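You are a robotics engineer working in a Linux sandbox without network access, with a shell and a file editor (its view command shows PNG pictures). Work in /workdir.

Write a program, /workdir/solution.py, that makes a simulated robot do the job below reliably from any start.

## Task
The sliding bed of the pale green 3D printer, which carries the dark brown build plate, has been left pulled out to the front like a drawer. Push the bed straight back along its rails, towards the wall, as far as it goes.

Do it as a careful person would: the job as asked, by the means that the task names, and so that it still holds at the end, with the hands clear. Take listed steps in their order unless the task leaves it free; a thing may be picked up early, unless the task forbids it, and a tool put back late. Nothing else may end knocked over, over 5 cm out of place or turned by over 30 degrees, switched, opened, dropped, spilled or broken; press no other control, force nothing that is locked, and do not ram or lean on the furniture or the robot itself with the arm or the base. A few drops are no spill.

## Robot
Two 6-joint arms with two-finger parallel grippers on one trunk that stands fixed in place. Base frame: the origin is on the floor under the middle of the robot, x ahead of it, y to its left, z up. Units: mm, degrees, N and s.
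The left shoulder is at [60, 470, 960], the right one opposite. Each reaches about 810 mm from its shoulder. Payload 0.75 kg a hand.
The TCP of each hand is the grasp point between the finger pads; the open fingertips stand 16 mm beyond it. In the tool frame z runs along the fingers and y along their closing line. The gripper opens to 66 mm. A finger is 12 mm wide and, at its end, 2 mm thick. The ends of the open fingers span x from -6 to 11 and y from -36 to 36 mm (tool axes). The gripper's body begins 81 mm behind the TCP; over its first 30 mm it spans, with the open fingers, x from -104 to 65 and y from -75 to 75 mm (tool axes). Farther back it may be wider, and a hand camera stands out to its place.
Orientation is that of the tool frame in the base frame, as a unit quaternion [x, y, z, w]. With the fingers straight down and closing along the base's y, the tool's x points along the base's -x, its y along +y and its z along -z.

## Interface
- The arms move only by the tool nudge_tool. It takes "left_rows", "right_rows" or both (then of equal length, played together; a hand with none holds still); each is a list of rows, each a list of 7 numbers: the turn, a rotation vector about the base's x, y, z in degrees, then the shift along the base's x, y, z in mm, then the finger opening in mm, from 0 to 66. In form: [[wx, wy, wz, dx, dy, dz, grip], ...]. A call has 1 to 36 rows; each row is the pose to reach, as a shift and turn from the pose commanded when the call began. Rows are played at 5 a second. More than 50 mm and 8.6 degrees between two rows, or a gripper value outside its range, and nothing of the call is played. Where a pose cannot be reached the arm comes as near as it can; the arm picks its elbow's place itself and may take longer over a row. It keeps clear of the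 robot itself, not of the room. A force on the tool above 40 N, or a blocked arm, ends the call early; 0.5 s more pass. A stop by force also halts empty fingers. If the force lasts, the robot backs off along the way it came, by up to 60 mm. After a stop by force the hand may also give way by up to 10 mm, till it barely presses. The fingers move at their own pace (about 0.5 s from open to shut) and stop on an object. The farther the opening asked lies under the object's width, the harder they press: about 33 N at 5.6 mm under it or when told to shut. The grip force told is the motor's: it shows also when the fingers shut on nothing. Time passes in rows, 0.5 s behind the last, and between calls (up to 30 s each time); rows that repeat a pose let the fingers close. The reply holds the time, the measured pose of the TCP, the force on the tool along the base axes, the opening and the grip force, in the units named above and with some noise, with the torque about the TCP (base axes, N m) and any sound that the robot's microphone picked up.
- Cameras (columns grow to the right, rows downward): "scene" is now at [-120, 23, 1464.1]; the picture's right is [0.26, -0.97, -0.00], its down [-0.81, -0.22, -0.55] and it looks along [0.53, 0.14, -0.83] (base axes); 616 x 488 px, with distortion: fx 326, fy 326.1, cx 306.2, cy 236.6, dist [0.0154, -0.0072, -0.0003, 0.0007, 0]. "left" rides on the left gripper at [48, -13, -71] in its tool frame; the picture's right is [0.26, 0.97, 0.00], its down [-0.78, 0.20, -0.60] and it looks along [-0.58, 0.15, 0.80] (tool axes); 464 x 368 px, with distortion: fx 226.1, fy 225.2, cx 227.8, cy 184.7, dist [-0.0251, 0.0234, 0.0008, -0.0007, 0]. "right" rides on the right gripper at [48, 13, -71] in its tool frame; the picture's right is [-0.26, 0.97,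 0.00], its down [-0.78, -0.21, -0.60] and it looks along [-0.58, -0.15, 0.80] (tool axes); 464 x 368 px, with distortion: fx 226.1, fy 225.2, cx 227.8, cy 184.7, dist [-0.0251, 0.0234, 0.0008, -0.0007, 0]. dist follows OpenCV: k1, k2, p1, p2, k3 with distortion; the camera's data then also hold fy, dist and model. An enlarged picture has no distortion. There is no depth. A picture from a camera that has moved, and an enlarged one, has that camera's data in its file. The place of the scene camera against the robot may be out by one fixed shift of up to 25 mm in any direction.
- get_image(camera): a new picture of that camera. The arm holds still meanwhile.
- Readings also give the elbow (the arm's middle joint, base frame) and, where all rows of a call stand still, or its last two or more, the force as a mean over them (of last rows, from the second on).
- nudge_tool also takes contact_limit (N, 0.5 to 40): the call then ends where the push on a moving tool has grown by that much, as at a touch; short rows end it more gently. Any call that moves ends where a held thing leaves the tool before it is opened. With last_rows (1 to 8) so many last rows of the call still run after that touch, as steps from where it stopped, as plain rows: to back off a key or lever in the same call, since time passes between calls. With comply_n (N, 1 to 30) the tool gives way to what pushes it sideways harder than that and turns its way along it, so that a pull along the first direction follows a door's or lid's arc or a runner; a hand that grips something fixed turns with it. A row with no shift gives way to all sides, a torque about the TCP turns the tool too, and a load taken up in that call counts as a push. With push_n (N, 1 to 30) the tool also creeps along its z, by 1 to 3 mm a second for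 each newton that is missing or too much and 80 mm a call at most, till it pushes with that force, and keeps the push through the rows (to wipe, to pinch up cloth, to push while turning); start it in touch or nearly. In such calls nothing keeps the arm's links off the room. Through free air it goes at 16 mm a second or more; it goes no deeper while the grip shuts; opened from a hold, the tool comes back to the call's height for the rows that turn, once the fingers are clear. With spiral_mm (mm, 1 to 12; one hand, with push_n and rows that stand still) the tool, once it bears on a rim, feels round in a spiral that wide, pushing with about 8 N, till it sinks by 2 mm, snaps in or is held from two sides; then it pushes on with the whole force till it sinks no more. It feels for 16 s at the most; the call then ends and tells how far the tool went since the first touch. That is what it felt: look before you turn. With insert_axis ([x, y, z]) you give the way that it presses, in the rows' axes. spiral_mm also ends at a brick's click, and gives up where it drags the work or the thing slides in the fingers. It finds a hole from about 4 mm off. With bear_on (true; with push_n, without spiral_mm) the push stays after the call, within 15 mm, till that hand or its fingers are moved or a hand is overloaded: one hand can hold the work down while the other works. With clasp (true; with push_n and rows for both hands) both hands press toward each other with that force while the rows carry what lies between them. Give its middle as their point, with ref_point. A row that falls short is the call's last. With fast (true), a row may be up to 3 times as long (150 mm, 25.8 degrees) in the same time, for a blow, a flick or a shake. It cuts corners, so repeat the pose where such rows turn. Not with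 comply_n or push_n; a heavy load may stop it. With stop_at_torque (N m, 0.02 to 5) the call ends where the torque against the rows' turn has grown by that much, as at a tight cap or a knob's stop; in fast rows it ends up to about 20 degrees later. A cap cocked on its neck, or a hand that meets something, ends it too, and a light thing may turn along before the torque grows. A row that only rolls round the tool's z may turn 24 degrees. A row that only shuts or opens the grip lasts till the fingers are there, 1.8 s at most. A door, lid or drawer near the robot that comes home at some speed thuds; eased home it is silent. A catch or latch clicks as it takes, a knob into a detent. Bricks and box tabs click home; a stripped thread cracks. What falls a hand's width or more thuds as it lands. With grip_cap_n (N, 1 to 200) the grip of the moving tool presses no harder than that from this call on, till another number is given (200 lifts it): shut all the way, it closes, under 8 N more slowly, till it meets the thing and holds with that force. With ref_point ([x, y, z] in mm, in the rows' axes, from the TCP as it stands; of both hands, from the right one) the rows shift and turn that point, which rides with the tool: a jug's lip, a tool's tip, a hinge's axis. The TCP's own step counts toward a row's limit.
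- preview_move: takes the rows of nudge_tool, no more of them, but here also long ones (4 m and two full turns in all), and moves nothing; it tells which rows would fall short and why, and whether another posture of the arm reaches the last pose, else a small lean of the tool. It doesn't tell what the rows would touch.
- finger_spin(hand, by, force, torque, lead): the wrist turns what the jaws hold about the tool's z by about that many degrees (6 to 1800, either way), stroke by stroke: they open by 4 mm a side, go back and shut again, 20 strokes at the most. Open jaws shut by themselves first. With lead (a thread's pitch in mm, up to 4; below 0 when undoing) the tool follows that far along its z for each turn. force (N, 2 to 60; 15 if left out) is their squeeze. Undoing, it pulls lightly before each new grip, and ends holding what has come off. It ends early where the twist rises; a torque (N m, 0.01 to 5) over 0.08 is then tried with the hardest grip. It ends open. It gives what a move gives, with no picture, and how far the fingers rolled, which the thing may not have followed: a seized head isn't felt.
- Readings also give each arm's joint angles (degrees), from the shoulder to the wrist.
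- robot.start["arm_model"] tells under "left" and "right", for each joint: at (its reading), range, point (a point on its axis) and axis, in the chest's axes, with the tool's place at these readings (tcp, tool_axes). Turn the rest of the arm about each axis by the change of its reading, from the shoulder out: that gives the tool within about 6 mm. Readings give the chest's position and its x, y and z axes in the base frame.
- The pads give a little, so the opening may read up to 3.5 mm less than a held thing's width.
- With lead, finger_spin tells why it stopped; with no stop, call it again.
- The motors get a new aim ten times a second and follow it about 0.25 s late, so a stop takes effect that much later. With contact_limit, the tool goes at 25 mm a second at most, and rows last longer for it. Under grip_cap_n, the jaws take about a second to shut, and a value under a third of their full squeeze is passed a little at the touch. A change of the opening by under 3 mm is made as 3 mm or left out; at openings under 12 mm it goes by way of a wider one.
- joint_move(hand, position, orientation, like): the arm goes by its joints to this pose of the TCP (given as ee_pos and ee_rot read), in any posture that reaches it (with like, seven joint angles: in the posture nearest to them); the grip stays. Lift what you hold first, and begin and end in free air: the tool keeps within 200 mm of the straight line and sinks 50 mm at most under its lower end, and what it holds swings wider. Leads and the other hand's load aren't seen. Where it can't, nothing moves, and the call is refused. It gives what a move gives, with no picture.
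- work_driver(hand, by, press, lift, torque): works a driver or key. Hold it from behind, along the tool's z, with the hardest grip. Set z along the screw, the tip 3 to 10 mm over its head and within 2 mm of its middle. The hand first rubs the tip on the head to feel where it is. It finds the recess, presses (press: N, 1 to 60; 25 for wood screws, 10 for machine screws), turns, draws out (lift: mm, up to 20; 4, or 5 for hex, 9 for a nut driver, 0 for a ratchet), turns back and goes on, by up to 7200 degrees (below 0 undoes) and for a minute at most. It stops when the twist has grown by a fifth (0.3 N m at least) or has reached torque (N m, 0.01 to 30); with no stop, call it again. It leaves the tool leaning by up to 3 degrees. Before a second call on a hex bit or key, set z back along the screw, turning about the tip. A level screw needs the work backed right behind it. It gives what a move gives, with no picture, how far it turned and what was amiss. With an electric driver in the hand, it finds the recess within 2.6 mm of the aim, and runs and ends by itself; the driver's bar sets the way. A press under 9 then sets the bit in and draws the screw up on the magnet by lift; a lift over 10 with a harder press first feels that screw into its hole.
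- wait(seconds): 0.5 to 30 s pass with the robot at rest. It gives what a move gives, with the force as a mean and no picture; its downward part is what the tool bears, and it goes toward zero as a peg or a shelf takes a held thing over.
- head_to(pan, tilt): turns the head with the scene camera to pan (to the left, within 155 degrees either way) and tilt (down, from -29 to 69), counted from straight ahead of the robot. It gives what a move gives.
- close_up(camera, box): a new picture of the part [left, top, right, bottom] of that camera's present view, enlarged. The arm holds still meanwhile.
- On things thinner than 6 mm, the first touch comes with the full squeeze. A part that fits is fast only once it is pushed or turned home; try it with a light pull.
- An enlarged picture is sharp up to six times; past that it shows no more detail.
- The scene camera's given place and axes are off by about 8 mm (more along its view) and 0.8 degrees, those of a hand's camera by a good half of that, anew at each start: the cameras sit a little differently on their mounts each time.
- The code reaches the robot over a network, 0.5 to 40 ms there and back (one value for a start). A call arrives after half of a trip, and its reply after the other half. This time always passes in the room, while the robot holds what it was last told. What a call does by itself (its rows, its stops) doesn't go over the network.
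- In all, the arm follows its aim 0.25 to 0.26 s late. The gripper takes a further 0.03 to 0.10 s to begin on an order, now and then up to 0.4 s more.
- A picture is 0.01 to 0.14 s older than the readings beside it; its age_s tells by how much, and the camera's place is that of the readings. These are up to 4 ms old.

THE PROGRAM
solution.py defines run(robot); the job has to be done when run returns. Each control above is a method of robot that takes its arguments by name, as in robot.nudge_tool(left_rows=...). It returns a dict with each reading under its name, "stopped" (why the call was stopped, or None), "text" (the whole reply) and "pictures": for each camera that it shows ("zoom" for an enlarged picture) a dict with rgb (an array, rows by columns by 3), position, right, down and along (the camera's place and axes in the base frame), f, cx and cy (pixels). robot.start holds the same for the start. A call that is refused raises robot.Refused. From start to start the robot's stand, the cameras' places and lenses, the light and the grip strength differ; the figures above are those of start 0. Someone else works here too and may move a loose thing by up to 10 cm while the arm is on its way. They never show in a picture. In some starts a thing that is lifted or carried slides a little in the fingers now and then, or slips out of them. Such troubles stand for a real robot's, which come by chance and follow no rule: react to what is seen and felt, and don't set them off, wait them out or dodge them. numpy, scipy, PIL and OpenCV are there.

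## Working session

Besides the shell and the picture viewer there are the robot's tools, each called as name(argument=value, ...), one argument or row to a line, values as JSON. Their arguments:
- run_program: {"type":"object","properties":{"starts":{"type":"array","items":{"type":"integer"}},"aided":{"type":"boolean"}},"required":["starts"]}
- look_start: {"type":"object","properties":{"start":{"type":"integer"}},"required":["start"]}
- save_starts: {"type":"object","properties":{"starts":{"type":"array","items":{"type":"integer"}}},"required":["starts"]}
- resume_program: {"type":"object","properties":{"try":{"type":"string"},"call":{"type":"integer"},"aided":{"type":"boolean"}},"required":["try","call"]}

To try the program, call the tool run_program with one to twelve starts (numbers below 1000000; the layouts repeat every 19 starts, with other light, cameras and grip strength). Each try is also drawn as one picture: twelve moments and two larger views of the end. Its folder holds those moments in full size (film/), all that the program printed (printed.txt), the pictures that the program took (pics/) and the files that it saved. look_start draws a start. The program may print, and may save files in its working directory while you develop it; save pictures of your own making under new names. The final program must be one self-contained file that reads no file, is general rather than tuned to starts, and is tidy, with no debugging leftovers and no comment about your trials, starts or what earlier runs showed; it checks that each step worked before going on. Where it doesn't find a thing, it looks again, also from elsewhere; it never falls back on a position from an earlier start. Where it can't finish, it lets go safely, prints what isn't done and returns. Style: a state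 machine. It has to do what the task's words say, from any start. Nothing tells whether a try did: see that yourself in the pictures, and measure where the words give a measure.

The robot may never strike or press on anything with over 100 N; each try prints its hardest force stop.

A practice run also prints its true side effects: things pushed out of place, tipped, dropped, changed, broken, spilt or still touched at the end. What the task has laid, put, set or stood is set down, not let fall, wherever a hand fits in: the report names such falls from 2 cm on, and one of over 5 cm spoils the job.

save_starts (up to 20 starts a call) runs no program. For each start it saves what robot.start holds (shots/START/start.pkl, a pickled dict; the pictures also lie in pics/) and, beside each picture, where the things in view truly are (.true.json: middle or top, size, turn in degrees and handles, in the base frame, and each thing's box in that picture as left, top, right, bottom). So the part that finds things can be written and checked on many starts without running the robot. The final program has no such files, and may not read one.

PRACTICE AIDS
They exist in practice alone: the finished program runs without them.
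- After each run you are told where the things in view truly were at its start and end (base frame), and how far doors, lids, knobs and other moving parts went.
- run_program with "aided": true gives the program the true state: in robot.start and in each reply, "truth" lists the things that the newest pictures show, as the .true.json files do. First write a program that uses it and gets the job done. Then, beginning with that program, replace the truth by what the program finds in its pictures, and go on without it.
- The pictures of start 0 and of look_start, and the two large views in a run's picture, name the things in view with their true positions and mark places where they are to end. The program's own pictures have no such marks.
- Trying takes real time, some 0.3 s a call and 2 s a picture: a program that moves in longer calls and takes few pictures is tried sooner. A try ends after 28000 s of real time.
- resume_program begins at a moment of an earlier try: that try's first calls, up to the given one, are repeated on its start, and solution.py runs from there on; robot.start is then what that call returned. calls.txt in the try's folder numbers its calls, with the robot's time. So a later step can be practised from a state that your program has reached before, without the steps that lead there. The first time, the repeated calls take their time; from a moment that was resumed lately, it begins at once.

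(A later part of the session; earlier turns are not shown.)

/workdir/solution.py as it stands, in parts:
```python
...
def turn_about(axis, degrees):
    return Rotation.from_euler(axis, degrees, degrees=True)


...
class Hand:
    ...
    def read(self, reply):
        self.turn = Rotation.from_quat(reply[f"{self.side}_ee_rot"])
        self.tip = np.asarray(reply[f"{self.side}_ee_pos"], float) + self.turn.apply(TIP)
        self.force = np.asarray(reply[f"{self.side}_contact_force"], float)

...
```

```bash
cd /workdir && cat solution.py && ls runs
```

```text
"""Pushes the 3D printer's bed back along its rails to the end stop.

The head camera finds the build plate, the left hand's camera places the bed's bare front lip
against the fingertips, and a light touch gives its height. The shut fingers then push on the lip
until the bed stops, and the head camera measures how far it went once the hand is clear.
Lengths are in mm and angles in degrees.
"""

from dataclasses import dataclass
from enum import Enum, auto

import cv2
import numpy as np
from scipy.ndimage import gaussian_filter1d, map_coordinates
from scipy.optimize import least_squares
from scipy.spatial.transform import Rotation

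# The printer, in the plate's frame: origin in the middle of its top, x back along the rails, z up.
PLATE_AREA = 280.0 * 258.0
PLATE_EDGES = [  # the straight parts of the outline, anticlockwise
    ((140, -120), (140, 120)),
    ((131, 129), (-131, 129)),
    ((-140, 120), (-140, -28)),
    ((-138, -33), (-130, -40)),
    ((-128, -46), (-128, -120)),
    ((-119, -129), (131, -129)),
]
LIP = np.array([-135.0, -88.0, 0.0])  # the bed's own front edge, beside the plate's lifting tab
STROKE = 210.0  # length of the bed's travel
STROKE_TOLERANCE = 5.0

# The robot.
UP = np.array([0.0, 0.0, 1.0])
TIP = np.array([0.0, 0.0, 16.0])  # the fingertips in the tool frame
FINGERS_DOWN = Rotation.from_quat([0.0, 1.0, 0.0, 0.0])
OPEN, SHUT = 66.0, 0.0
LEFT_SHOULDER = np.array([60.0, 470.0, 960.0])
REST = {"left": np.array([190.0, 300.0, 1060.0]), "right": np.array([125.0, -260.0, 1050.0])}
HEAD_VIEWS = [(5, 52), (25, 48), (-20, 48), (5, 35), (5, 65)]  # pan, tilt
HAND_VIEWS = [(150.0, y, 1130.0) for y in (200.0, 120.0, 40.0)]

# The push.
LOOKOUTS = [(-10, 55, 140), (-15, 25, 100), (-25, 75, 165), (-5, 40, 120)]  # fingertips, from the lip
TOUCH_INSET = 20.0  # how far behind the lip the height is felt
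RUN_UP = 23.0  # how far before the lip the fingers come down
DEPTH = 14.0  # fingertips under the plate's top: below the lip, above the printer's base
SIDE_LEAN = 24.0  # the wrist leans towards its own shoulder, away from the keypad
LONG_STEP, SHORT_STEP = 15.0, 2.5
MAX_SETBACKS = 4


def turn_about(axis, degrees):
    return Rotation.from_euler(axis, degrees, degrees=True)


def sample_outline(spacing=7.0):
    """Points on the plate's outline and their outward normals."""
    points, normals = [], []
    for start, end in np.array(PLATE_EDGES, float):
        side = end - start
        length = np.linalg.norm(side)
        for share in np.linspace(0, 1, int(length / spacing) + 2):
            points.append([*(start + share * side), 0.0])
            normals.append([side[1] / length, -side[0] / length, 0.0])
    return np.array(points), np.array(normals)


OUTLINE, OUTWARD = sample_outline()


class View:
    """A picture together with its camera's model."""

    def __init__(self, picture):
        self.rgb = np.asarray(picture["rgb"])
        self.size = np.array(self.rgb.shape[1::-1])
        self.position = np.asarray(picture["position"], float)
        self.axes = np.array([picture[key] for key in ("right", "down", "along")], float)
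        self.focal = np.array([picture["f"], picture.get("fy", picture["f"])], float)
        self.centre = np.array([picture["cx"], picture["cy"]], float)
        self.dist = np.asarray(picture.get("dist", np.zeros(5)), float)
        grey = cv2.GaussianBlur(self.rgb.astype(np.float32).mean(axis=2), (0, 0), 0.8)
        # The opening wipes thin print off the plate; the logarithm makes contrast independent of light.
        self.shade = np.log(cv2.morphologyEx(grey, cv2.MORPH_OPEN, np.ones((3, 3))) + 8.0)

    def project(self, points):
        local = (points - self.position) @ self.axes.T
        depth = np.maximum(local[..., 2], 1.0)
        x, y = np.clip(local[..., 0] / depth, -2, 2), np.clip(local[..., 1] / depth, -2, 2)
        k1, k2, p1, p2, k3 = self.dist
        r2 = x * x + y * y
        gain = 1 + r2 * (k1 + r2 * (k2 + r2 * k3))
        bent = np.stack([x * gain + 2 * p1 * x * y + p2 * (r2 + 2 * x * x),
                         y * gain + 2 * p2 * x * y + p1 * (r2 + 2 * y * y)], axis=-1)
        return bent * self.focal + self.centre

    def rays(self, pixels):
        flat = ((pixels - self.centre) / self.focal).reshape(-1, 1, 2)
        flat = cv2.undistortPoints(flat, np.eye(3), self.dist).reshape(-1, 2)
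        return np.column_stack([flat, np.ones(len(flat))]) @ self.axes

    def shade_at(self, points):
        pixels = self.project(points)
        return map_coordinates(self.shade, [pixels[..., 1], pixels[..., 0]], order=1, mode="nearest")

    def colour_at(self, points):
        column, row = np.clip(self.project(points), 0, self.size - 1).astype(int).T
        return np.median(self.rgb[row, column], axis=0) + 1.0

    def box_around(self, points):
        """A box of the picture's own proportions that holds the points with a margin."""
        pixels = self.project(points)
        low, high = pixels.min(axis=0), pixels.max(axis=0)
        extent = self.size * min(1.0, 1.4 * ((high - low) / self.size).max())
        corner = np.clip((low + high - extent) / 2, 0, self.size - extent)
        return [int(value) for value in (*corner, *(corner + extent))]


@dataclass
class Plate:
    """A pose of the build plate, and the share of its outline that a picture bears out."""

    centre: np.ndarray
    turn: Rotation
    support: float = 0.0

    def place(self, points):
        return points @ self.turn.as_matrix().T + self.centre

    def local(self, point):
        return self.turn.inv().apply(point - self.centre)

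    def moved(self, step):
        return Plate(self.centre + step[:3], Rotation.from_rotvec(np.radians(step[3:])) * self.turn)

    @property
    def heading(self):
        """The level turn from the base's x to the rails."""
        x, y, _ = self.turn.apply([1.0, 0.0, 0.0])
        return turn_about("z", np.degrees(np.arctan2(y, x)))


def edge_points(view, plate, reach):
    """Where the dark plate meets something brighter, across each point of its expected outline."""
    pad = 8
    offsets = 0.5 * np.arange(-2 * reach - pad, 2 * reach + pad + 1)
    probes = plate.place(OUTLINE[:, None] + offsets[:, None] * OUTWARD[:, None])
    inside = view.shade_at(plate.place(OUTLINE - (reach + 6) * OUTWARD))
    # Capping the brightness keeps the borders of shadows from outshining the plate's edge.
    profile = np.minimum(view.shade_at(probes), inside[:, None] + 0.8)
    slope = gaussian_filter1d(profile, 2.5, axis=1, order=1, mode="nearest")[:, pad:-pad]
    best, rows = slope.argmax(axis=1), np.arange(len(OUTLINE))
    rise = profile[rows, best + 2 * pad] - profile[rows, best]
    return probes[rows, best + pad], (rise > 0.22) & (best > 0) & (best < slope.shape[1] - 1)


def edge_gaps(plate, eye, points, found):
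    """How far outside the plate's outline the found edge points are seen from the eye."""
    origin, sight = plate.local(eye), plate.turn.inv().apply(points[found] - eye)
    hits = origin - sight * (origin[2] / sight[:, 2:])
    return ((hits - OUTLINE[found]) * OUTWARD[found]).sum(axis=1)


def fit_plate(view, plate, tilt_error):
    """Refines a rough pose on the plate's edges; tilt_error is how far the camera may be off level."""
    for reach in (16, 12, 8, 5, 4):
        points, found = edge_points(view, plate, reach)
        if found.mean() < 0.25:
            return Plate(plate.centre, plate.turn)

        def residuals(step):
            pose, scale = plate.moved(step), reach / 5.0
            gaps = edge_gaps(pose, view.position, points, found) / scale
            lean = np.degrees(pose.turn.apply(UP)[:2])
            return np.concatenate([scale * np.sign(gaps) * np.sqrt(np.log1p(gaps ** 2)),
                                   3.0 * lean / tilt_error, 0.01 * step[:3]])

        plate = plate.moved(least_squares(residuals, np.zeros(6), max_nfev=40).x)
    on_outline = np.abs(edge_gaps(plate, view.position, points, found)) < 2.0
    return Plate(plate.centre, plate.turn, np.count_nonzero(on_outline) / len(OUTLINE))


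def plate_guesses(view):
    """Level poses for those dark patches in a picture that have the plate's shape and lie in reach."""
    guesses = []
    for level in np.log([43.0, 53.0, 66.0, 83.0, 103.0]):
        mask = cv2.morphologyEx((view.shade < level).astype(np.uint8), cv2.MORPH_OPEN, np.ones((5, 5)))
        for contour in cv2.findContours(mask, cv2.RETR_LIST, cv2.CHAIN_APPROX_SIMPLE)[0]:
            rays = view.rays(contour[:, 0])
            if cv2.contourArea(contour) < 1200 or rays[:, 2].max() > -0.2:
                continue
            flat = (rays[:, :2] / -rays[:, 2:]).astype(np.float32)
            middle, sides, angle = cv2.minAreaRect(flat)
            if min(sides) < 0.7 * max(sides) or cv2.contourArea(flat) < 0.7 * np.prod(sides):
                continue
            centre = view.position + np.sqrt(PLATE_AREA / np.prod(sides)) * np.array([*middle, -1.0])
            is_new = all(np.linalg.norm(centre - other.centre) > 10 for other in guesses)
            if is_new and np.linalg.norm(centre - LEFT_SHOULDER) < 950:
                guesses.append(Plate(centre, turn_about("z", (angle + 45) % 90 - 45)))
    return guesses


def fit_in_head_view(view, guess):
    return fit_plate(view, guess, tilt_error=1.0)


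def fit_in_hand_view(view, guess):
    """The hand's camera may be degrees off, so the outline is first sought all round the guess."""
    spread = np.arange(-63.0, 64.0, 7.0)
    shifts = np.stack(np.meshgrid(spread, spread, np.arange(-48.0, 49.0, 12.0)), axis=-1).reshape(-1, 1, 3)
    outer, inner = (OUTLINE + 7 * OUTWARD)[::3], (OUTLINE - 7 * OUTWARD)[::3]
    fits = []
    for twist in (-6, -3, 0, 3, 6):
        plate = Plate(guess.centre, turn_about("z", twist) * guess.heading)
        contrast = view.shade_at(plate.place(outer) + shifts) - view.shade_at(plate.place(inner) + shifts)
        shift = shifts[np.clip(contrast, -0.6, 0.6).mean(axis=1).argmax(), 0]
        fits.append(fit_plate(view, Plate(plate.centre + shift, plate.turn), tilt_error=6.0))
    return max(fits, key=lambda fit: fit.support)


def is_dark_brown(view, plate):
    """Judged against the plate's surroundings, which share the camera's exposure and colour cast."""
    red, green, blue = view.colour_at(plate.place(0.7 * OUTLINE))
    ring_red, ring_green, ring_blue = view.colour_at(plate.place(OUTLINE + 9 * OUTWARD))
    return red / blue > ring_red / ring_blue and ring_green > 1.4 * green


def find_plate(view, fit):
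    """The best supported plate anywhere in a picture, or None."""
    plates = [fit(view, guess) for guess in plate_guesses(view)]
    plates = [plate for plate in plates if plate.support > 0.6 and is_dark_brown(view, plate)]
    return max(plates, key=lambda plate: plate.support, default=None)


class Setback(Exception):
    """A step did not work out."""


class Hand:
    """One arm, moved by its fingertips; keeps both the commanded and the measured pose."""

    def __init__(self, robot, side):
        self.robot, self.side = robot, side
        self.opening = float(np.clip(robot.start[f"{side}_grip_width"], SHUT, OPEN))
        self.read(robot.start)
        self.aim, self.aim_turn = self.tip, self.turn

    def read(self, reply):
        self.turn = Rotation.from_quat(reply[f"{self.side}_ee_rot"])
        self.tip = np.asarray(reply[f"{self.side}_ee_pos"], float) + self.turn.apply(TIP)
        self.force = np.asarray(reply[f"{self.side}_contact_force"], float)

    def move(self, tip, turn=None, opening=None, pace=25.0):
        """Commands a straight move at pace mm a row; tells whether it ran without being stopped."""
        turn = self.aim_turn if turn is None else turn
        self.opening = self.opening if opening is None else opening
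        shift = (tip - turn.apply(TIP)) - (self.aim - self.aim_turn.apply(TIP))
        twist = np.degrees((turn * self.aim_turn.inv()).as_rotvec())
        count = int(np.clip(np.ceil(max(np.linalg.norm(shift) / pace, np.linalg.norm(twist) / 5.0)), 1, 36))
        rows = [[*(twist * row / count).tolist(), *(shift * row / count).tolist(), self.opening]
                for row in range(1, count + 1)]
        reply = self.robot.nudge_tool(**{f"{self.side}_rows": rows})
        self.read(reply)
        self.aim, self.aim_turn = (self.tip, self.turn) if reply["stopped"] else (tip, turn)
        return not reply["stopped"]

    def go(self, tip, turn=None, opening=None, pace=25.0):
        """A move through free air, which has to arrive."""
        if not self.move(tip, turn, opening, pace) or np.linalg.norm(self.tip - tip) > 35:
            raise Setback(f"the {self.side} hand did not get where it was sent")

    def look(self):
        self.read(self.robot.wait(seconds=0.5))
        return View(self.robot.get_image(camera=self.side)["pictures"][self.side])


class State(Enum):
    CLEAR = auto()
    LOCATE = auto()
    SIGHT = auto()
    TOUCH = auto()
    LOWER = auto()
    PUSH = auto()
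    WITHDRAW = auto()
    VERIFY = auto()
    GIVE_UP = auto()
    END = auto()


class Job:
    """The state machine: each state's method does one step, checks it and names the next state."""

    def __init__(self, robot):
        self.robot = robot
        self.hand, self.idle_hand = Hand(robot, "left"), Hand(robot, "right")
        self.first_plate = None  # the plate as it was first found
        self.plate = None  # the plate as it was last seen
        self.lip = None  # the lip, in the terms of the arm's readings
        self.height = None  # the reading at which the fingertips touch the plate
        self.at_bed = False  # whether the fingers are down at the bed
        self.stalls = []  # the bed's travel after each push that came to a stop
        self.setbacks = []

    def run(self):
        steps = {State.CLEAR: self.clear, State.LOCATE: self.locate, State.SIGHT: self.sight,
                 State.TOUCH: self.touch, State.LOWER: self.lower, State.PUSH: self.push,
                 State.WITHDRAW: self.withdraw, State.VERIFY: self.verify, State.GIVE_UP: self.give_up}
        state = State.CLEAR
        while state is not State.END:
            try:
                state = steps[state]()
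            except (Setback, self.robot.Refused) as trouble:
                print(f"{state.name}: {trouble}")
                self.setbacks.append(str(trouble))
                state = State.CLEAR if len(self.setbacks) < MAX_SETBACKS else State.GIVE_UP

    @property
    def rails(self):
        return self.first_plate.heading.apply([1.0, 0.0, 0.0])

    @property
    def travel(self):
        return float((self.plate.centre - self.first_plate.centre) @ self.rails)

    def posture(self, travel, side_lean=SIDE_LEAN):
        """The wrist starts ahead of the fingers, off the robot's deck, and ends behind, off the gantry."""
        tilt = np.interp(travel, [10.0, 170.0], [-8.0, 28.0])
        return self.first_plate.heading * turn_about("x", -side_lean) * turn_about("y", -tilt) * FINGERS_DOWN

    def rest(self, hand):
        """Takes a hand off the bed if it is there, then back from the bench and aside."""
        if hand is self.hand and self.at_bed:
            hand.move(hand.tip - 6 * self.rails + 16 * UP, pace=8)
            hand.go(hand.aim - hand.turn.apply([0.0, 0.0, 80.0]), pace=15)
            self.at_bed = False
        goal = REST[hand.side]
        if hand.tip[0] > goal[0] + 40:
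            hand.go(np.array([goal[0] + 20, hand.aim[1], max(hand.aim[2], 980.0)]))
        if np.linalg.norm(hand.aim - goal) > 1:
            hand.go(goal, FINGERS_DOWN)

    def survey(self):
        """Finds the plate with the head camera, or else from above with the hand's."""
        for pan, tilt in HEAD_VIEWS:
            self.robot.head_to(pan=pan, tilt=tilt)
            self.hand.read(self.robot.wait(seconds=0.5))
            view = View(self.robot.get_image(camera="scene")["pictures"]["scene"])
            plate = find_plate(view, fit_in_head_view)
            if plate:
                reply = self.robot.close_up(camera="scene", box=view.box_around(plate.place(OUTLINE)))
                enlarged = fit_in_head_view(View(reply["pictures"]["zoom"]), plate)
                return enlarged if enlarged.support > 0.6 else plate
        for tip in HAND_VIEWS:
            self.hand.go(np.array(tip), turn_about("y", -22) * FINGERS_DOWN, OPEN)
            plate = find_plate(self.hand.look(), fit_in_hand_view)
            if plate:
                self.rest(self.hand)
                return plate
        raise Setback("the build plate was not found")

    def clear(self):
        """Gets both arms off the bench and out of the head camera's view."""
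        self.rest(self.hand)
        self.rest(self.idle_hand)
        return State.LOCATE

    def locate(self):
        self.plate = self.survey()
        self.first_plate = self.first_plate or self.plate
        return State.SIGHT

    def sight(self):
        """Measures the lip from the fingertips with the hand's camera, until two views agree."""
        heading = self.first_plate.heading
        swing = turn_about("y", -np.interp(self.travel, [40.0, 170.0], [0.0, 24.0]))
        lip, sightings = self.plate.place(LIP), []
        for offset in LOOKOUTS:
            self.hand.go(lip + (heading * swing).apply(offset), heading * swing * FINGERS_DOWN, OPEN)
            seen = fit_in_hand_view(self.hand.look(), Plate(lip - heading.apply(LIP), heading))
            if seen.support < 0.45:
                continue
            lip = self.hand.tip + heading.apply(LIP - seen.local(self.hand.tip))
            print("DBG sight", lip.round(1), round(seen.support,2), np.degrees(seen.turn.as_rotvec()).round(1))
            for earlier in sightings:
                if np.linalg.norm(lip - earlier) < 9:
                    self.lip = (lip + earlier) / 2
                    return State.TOUCH if self.height is None or self.travel < STROKE / 2 else State.LOWER
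            sightings.append(lip)
        raise Setback("the hand's camera gave no steady place for the bed's lip")

    def touch(self):
        """Feels the plate's height: the fingertips sink in small steps until they stay behind."""
        spot = self.lip + TOUCH_INSET * self.rails
        self.hand.go(spot + 55 * UP, self.posture(self.travel), SHUT)
        self.at_bed = True
        self.hand.go(spot + 10 * UP, pace=10)
        heights, free_force = [self.hand.tip[2]], self.hand.force[2]
        while self.hand.aim[2] > spot[2] - 30:
            self.hand.go(self.hand.aim - SHORT_STEP * UP)
            heights.append(self.hand.tip[2])
            if len(heights) > 2 and heights[-3] - heights[-1] < 1.0 and self.hand.force[2] > free_force + 2:
                break
        else:
            raise Setback("the fingertips did not meet the plate")
        if abs(heights[-1] - spot[2]) > 15:
            raise Setback("the plate was felt at another height than it was seen")
        self.height = heights[-1]
        print("DBG touch", np.round(heights,1), spot[2].round(1), free_force, self.hand.force)
        self.hand.go(np.array([*spot[:2], self.height + 40]), pace=15)
        return State.LOWER

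    def lower(self):
        """Brings the shut fingers down just in front of the lip."""
        start = np.array([*self.lip[:2], self.height - DEPTH]) - RUN_UP * self.rails
        self.hand.go(start + 54 * UP, self.posture(self.travel), SHUT)
        self.at_bed = True
        self.hand.go(start - 2 * UP, pace=10)
        if abs(self.hand.tip[2] - start[2] - 2) > 8:
            raise Setback("the fingers did not get down in front of the lip")
        print("DBG lower", (self.hand.tip-start).round(1), self.hand.force)
        return State.PUSH

    def push(self):
        """Pushes along the rails, easing in at the end, until the fingers stop following their aim.

        The joints' friction drowns the bed's resistance in the force reading, so the end stop is
        told by the growth of the distance by which the fingers trail.
        """
        origin = np.array([*self.lip[:2], self.height - DEPTH])
        remaining = STROKE - self.travel
        advance = float((self.hand.aim - origin) @ self.rails)
        trim = self.hand.aim - origin - advance * self.rails
        reached, lags = advance, []
        while reached < remaining + 35:
            easing = bool(lags) and reached > remaining - 12 - LONG_STEP
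            advance += SHORT_STEP if easing else LONG_STEP
            ran = self.hand.move(origin + advance * self.rails + trim, self.posture(self.travel + advance), pace=5)
            reached = float((self.hand.tip - origin) @ self.rails)
            drift = self.hand.tip - origin - reached * self.rails
            lags.append(advance - reached)
            print("DBG", round(advance, 1), round(reached, 1), round(lags[-1], 1), drift.round(1), trim.round(1), self.hand.force, ran)
            if not ran or (reached > -8 and lags[-1] - min(lags[-4:]) > (4.5 if easing else 10.0)):
                return State.WITHDRAW
            if abs(drift[2]) > 10 or np.linalg.norm(drift) > 20 or lags[-1] > 30:
                raise Setback("the fingers strayed from the line of the push")
            correction = (drift - np.clip(drift, -1.5, 1.5)) * (0.2 if easing else 0.6)
            trim = np.clip(trim - correction, -9.0, 9.0)
        raise Setback("the fingers met no end stop")

    def withdraw(self):
        self.rest(self.hand)
        return State.VERIFY

    def verify(self):
        """The bed is home if it went its whole stroke, or if a fresh push moved it no farther."""
        self.plate = self.survey()
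        stopped_again = self.travel > STROKE / 2 and any(abs(self.travel - old) < 4 for old in self.stalls)
        if self.travel > STROKE - STROKE_TOLERANCE:
            print(f"Done: the bed went {self.travel:.0f} mm back to its end stop, and the hands are clear.")
        elif stopped_again:
            print(f"The bed stopped twice at {self.travel:.0f} mm of its {STROKE:.0f} mm stroke. "
                  "It was not forced farther, and the hands are clear.")
        else:
            self.stalls.append(self.travel)
            raise Setback(f"the bed has gone only {self.travel:.0f} mm of {STROKE:.0f} mm")
        return State.END

    def give_up(self):
        for hand in (self.hand, self.idle_hand):
            try:
                self.rest(hand)
            except (Setback, self.robot.Refused):
                print(f"Not done: the {hand.side} hand could not be taken clear.")
        print(f"Not done: the bed was not confirmed at its rear end stop ({self.setbacks[-1]}).")
        return State.END


def run(robot):
    Job(robot).run()
002_start5
003_start5
004_start1
005_start1
005_start2
006_start1
006_start2
006_start6
007_start1
008_start0
008_start1
008_start5
```

```bash
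cd /workdir && ls runs/008_start0 runs/008_start0/film && cat runs/008_start0/printed.txt
```

```text
runs/008_start0:
calls.txt
film
film.png
pics
printed.txt
solution.py

runs/008_start0/film:
00_0s.png
01_5s.png
02_15s.png
03_20s.png
04_26s.png
05_31s.png
06_43s.png
07_48s.png
08_53s.png
09_59s.png
10_66s.png
11_66s.png
DBG sight [211.5  17.4 843.5] 0.78 [-2.6  2.2  2.6]
DBG sight [213.2  15.  846.2] 0.73 [-2.   2.8  3.2]
DBG touch [862.5 860.3 857.1 854.  852.6 850.2 850.1 850.1] 844.8 6.5 [ 1.8 -2.1 12.1]
DBG lower [0.8 0.2 6.3] [ 0.9 -1.6  6.7]
DBG -8.0 -9.8 1.8 [-0.   3.4  1.3] [ 0. -0. -2.] [-8.  13.2  2. ] True
DBG 7.0 3.9 3.1 [-0.   2.9  1.7] [ 0.  -1.1 -2. ] [-9.7 14.6  3.3] True
DBG 22.0 13.6 8.4 [-0.   3.   1.1] [ 0.  -2.  -2.1] [-9.9 16.3  4.8] True
DBG 37.0 29.3 7.7 [-0.   2.4  0.6] [ 0.  -2.9 -2.1] [-9.3 15.8  5.2] True
DBG 52.0 45.1 6.9 [-0.   1.9  0. ] [ 0.  -3.4 -2.1] [-10.3  15.7   4.1] True
DBG 67.0 59.8 7.2 [-0.   2.1 -0.7] [ 0.  -3.7 -2.1] [-10.8  15.3   4.3] True
DBG 82.0 73.7 8.3 [-0.   0.5 -0.2] [ 0.  -4.  -2.1] [-10.   14.1   4.2] True
DBG 97.0 89.8 7.2 [ 0.  -0.5 -0.8] [ 0.  -4.  -2.1] [-8.2 11.3  3.5] True
DBG 112.0 103.5 8.5 [ 0.  -0.5 -1.2] [ 0.  -4.  -2.1] [-10.   12.8   3.7] True
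DBG 127.0 118.8 8.2 [ 0.  -0.3 -1.6] [ 0.  -4.  -2.1] [-10.8  13.9   3.4] True
DBG 142.0 133.7 8.3 [ 0.  -0.5 -2.2] [ 0.  -4.  -2.1] [-8.9 10.8  4.5] True
DBG 157.0 148.7 8.3 [ 0.  -0.7 -3. ] [ 0.  -4.  -1.6] [-9.2 15.   3.2] True
DBG 172.0 163.8 8.2 [ 0.  -0.6 -3.5] [ 0.  -4.  -0.7] [-11.1  14.3   1.8] True
DBG 187.0 178.6 8.4 [ 0.  -1.  -3.5] [ 0.  -4.   0.5] [-12.5  16.1   1.5] True
DBG 202.0 193.6 8.4 [ 0.  -1.6 -3. ] [ 0.  -4.   1.7] [-12.3  15.8   0.9] True
DBG 204.5 194.8 9.7 [ 0.  -1.5 -3.1] [ 0.  -3.9  2.6] [-13.1  14.2  -0.7] True
DBG 207.0 196.9 10.1 [ 0.  -1.6 -3. ] [ 0.  -3.9  2.9] [-12.9  16.   -0.4] True
DBG 209.5 199.5 10.0 [ 0.  -1.6 -2.9] [ 0.  -3.9  3.2] [-13.   15.8   0.2] True
DBG 212.0 202.5 9.5 [ 0.  -1.6 -2.8] [ 0.  -3.9  3.5] [-13.2  15.6  -0.7] True
DBG 214.5 204.8 9.7 [ 0.  -1.6 -2.6] [ 0.  -3.9  3.8] [-14.7  15.8  -0.6] True
DBG 217.0 207.7 9.3 [ 0.  -1.8 -2.6] [ 0.  -3.9  4. ] [-14.1  16.2  -0.8] True
DBG 219.5 210.2 9.3 [ 0.  -2.  -1.9] [ 0.  -3.8  4.2] [-13.6  15.4   0.6] True
DBG 222.0 214.0 8.0 [ 0.  -2.7  0.9] [ 0.  -3.7  4.3] [-13.1  14.2   2.2] True
DBG 224.5 215.8 8.7 [ 0.  -3.   1.9] [ 0.  -3.5  4.3] [-14.1  13.9   1.8] True
DBG 227.0 218.8 8.2 [ 0.  -2.9  2.2] [ 0.  -3.2  4.2] [-13.8  14.6   1.6] True
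DBG 229.5 220.3 9.2 [ 0.  -3.   1.9] [ 0.  -2.9  4. ] [-15.4  16.2   2.1] True
DBG 232.0 220.3 11.7 [ 0.  -4.2  2. ] [ 0.  -2.6  4. ] [-19.4  18.5   4. ] True
DBG 234.5 220.4 14.1 [ 0.  -4.7  1.9] [ 0.  -2.1  3.9] [-20.1  17.5   4.4] True
Done: the bed went 210 mm back to its end stop, and the hands are clear.
```

View /workdir/runs/008_start0/film.png

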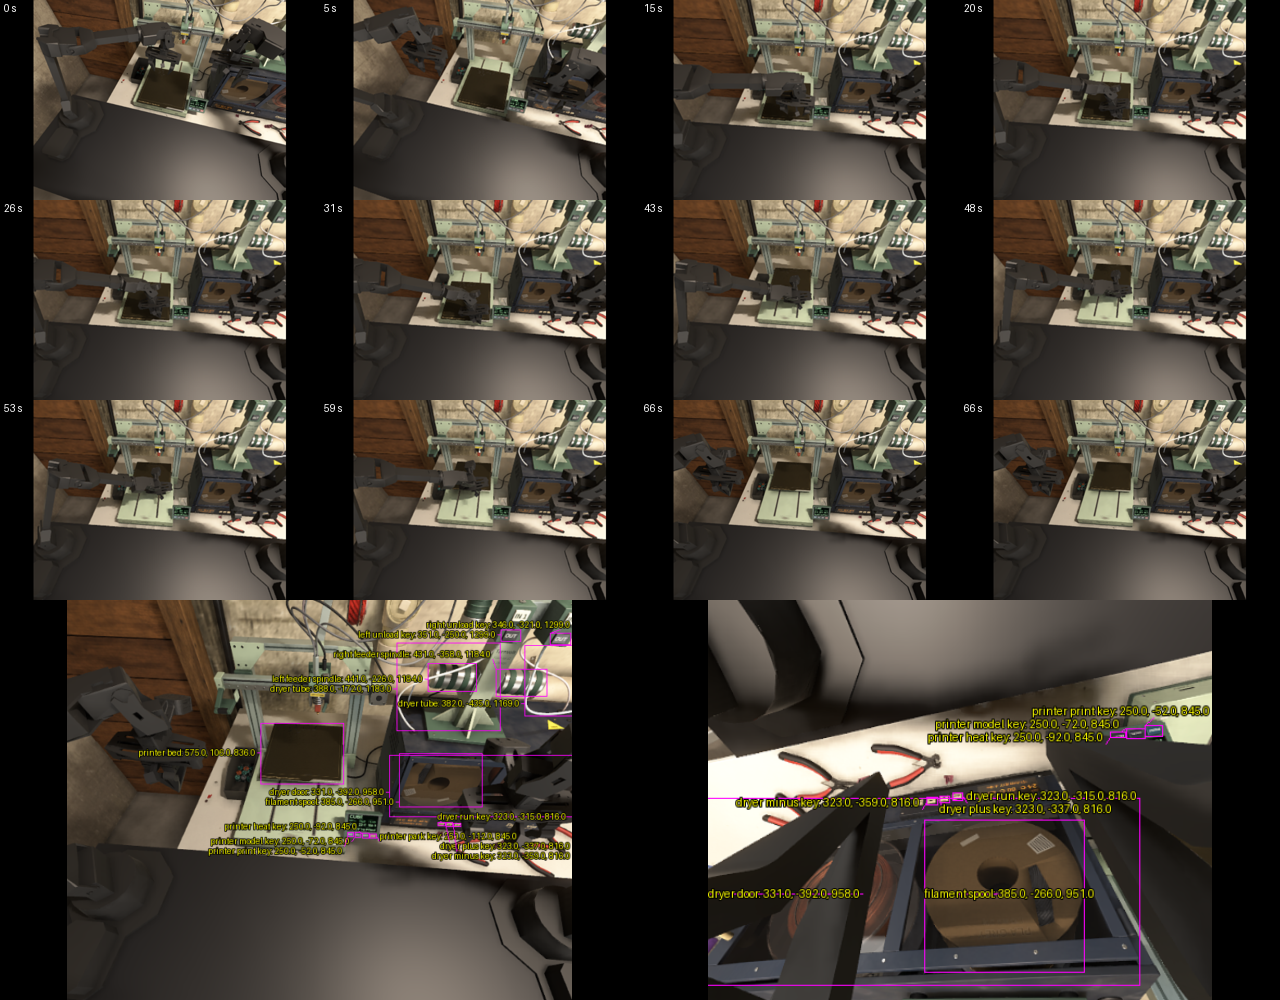

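```bash
cd /workdir && cp solution.py v1_dbg.py && sed '/print("DBG/d' v1_dbg.py > v1_clean.py && python - <<'E'
s=open('v1_dbg.py').read()
s=s.replace('print("DBG','dbg("DBG')
s=s.replace('def turn_about(','def dbg(*a):\n    with open("dbg.txt","a") as f: print(*a,file=f)\n\n\ndef turn_about(',1)
open('solution.py','w').write(s)
E
grep -n dbg solution.py | head
```

```text
52:def dbg(*a):
53:    with open("dbg.txt","a") as f: print(*a,file=f)
387:            dbg("DBG sight", lip.round(1), round(seen.support,2), np.degrees(seen.turn.as_rotvec()).round(1))
412:        dbg("DBG touch", np.round(heights,1), spot[2].round(1), free_force, self.hand.force)
424:        dbg("DBG lower", (self.hand.tip-start).round(1), self.hand.force)
445:            dbg("DBG", round(advance, 1), round(reached, 1), round(lags[-1], 1), drift.round(1), trim.round(1), self.hand.force, ran)
```

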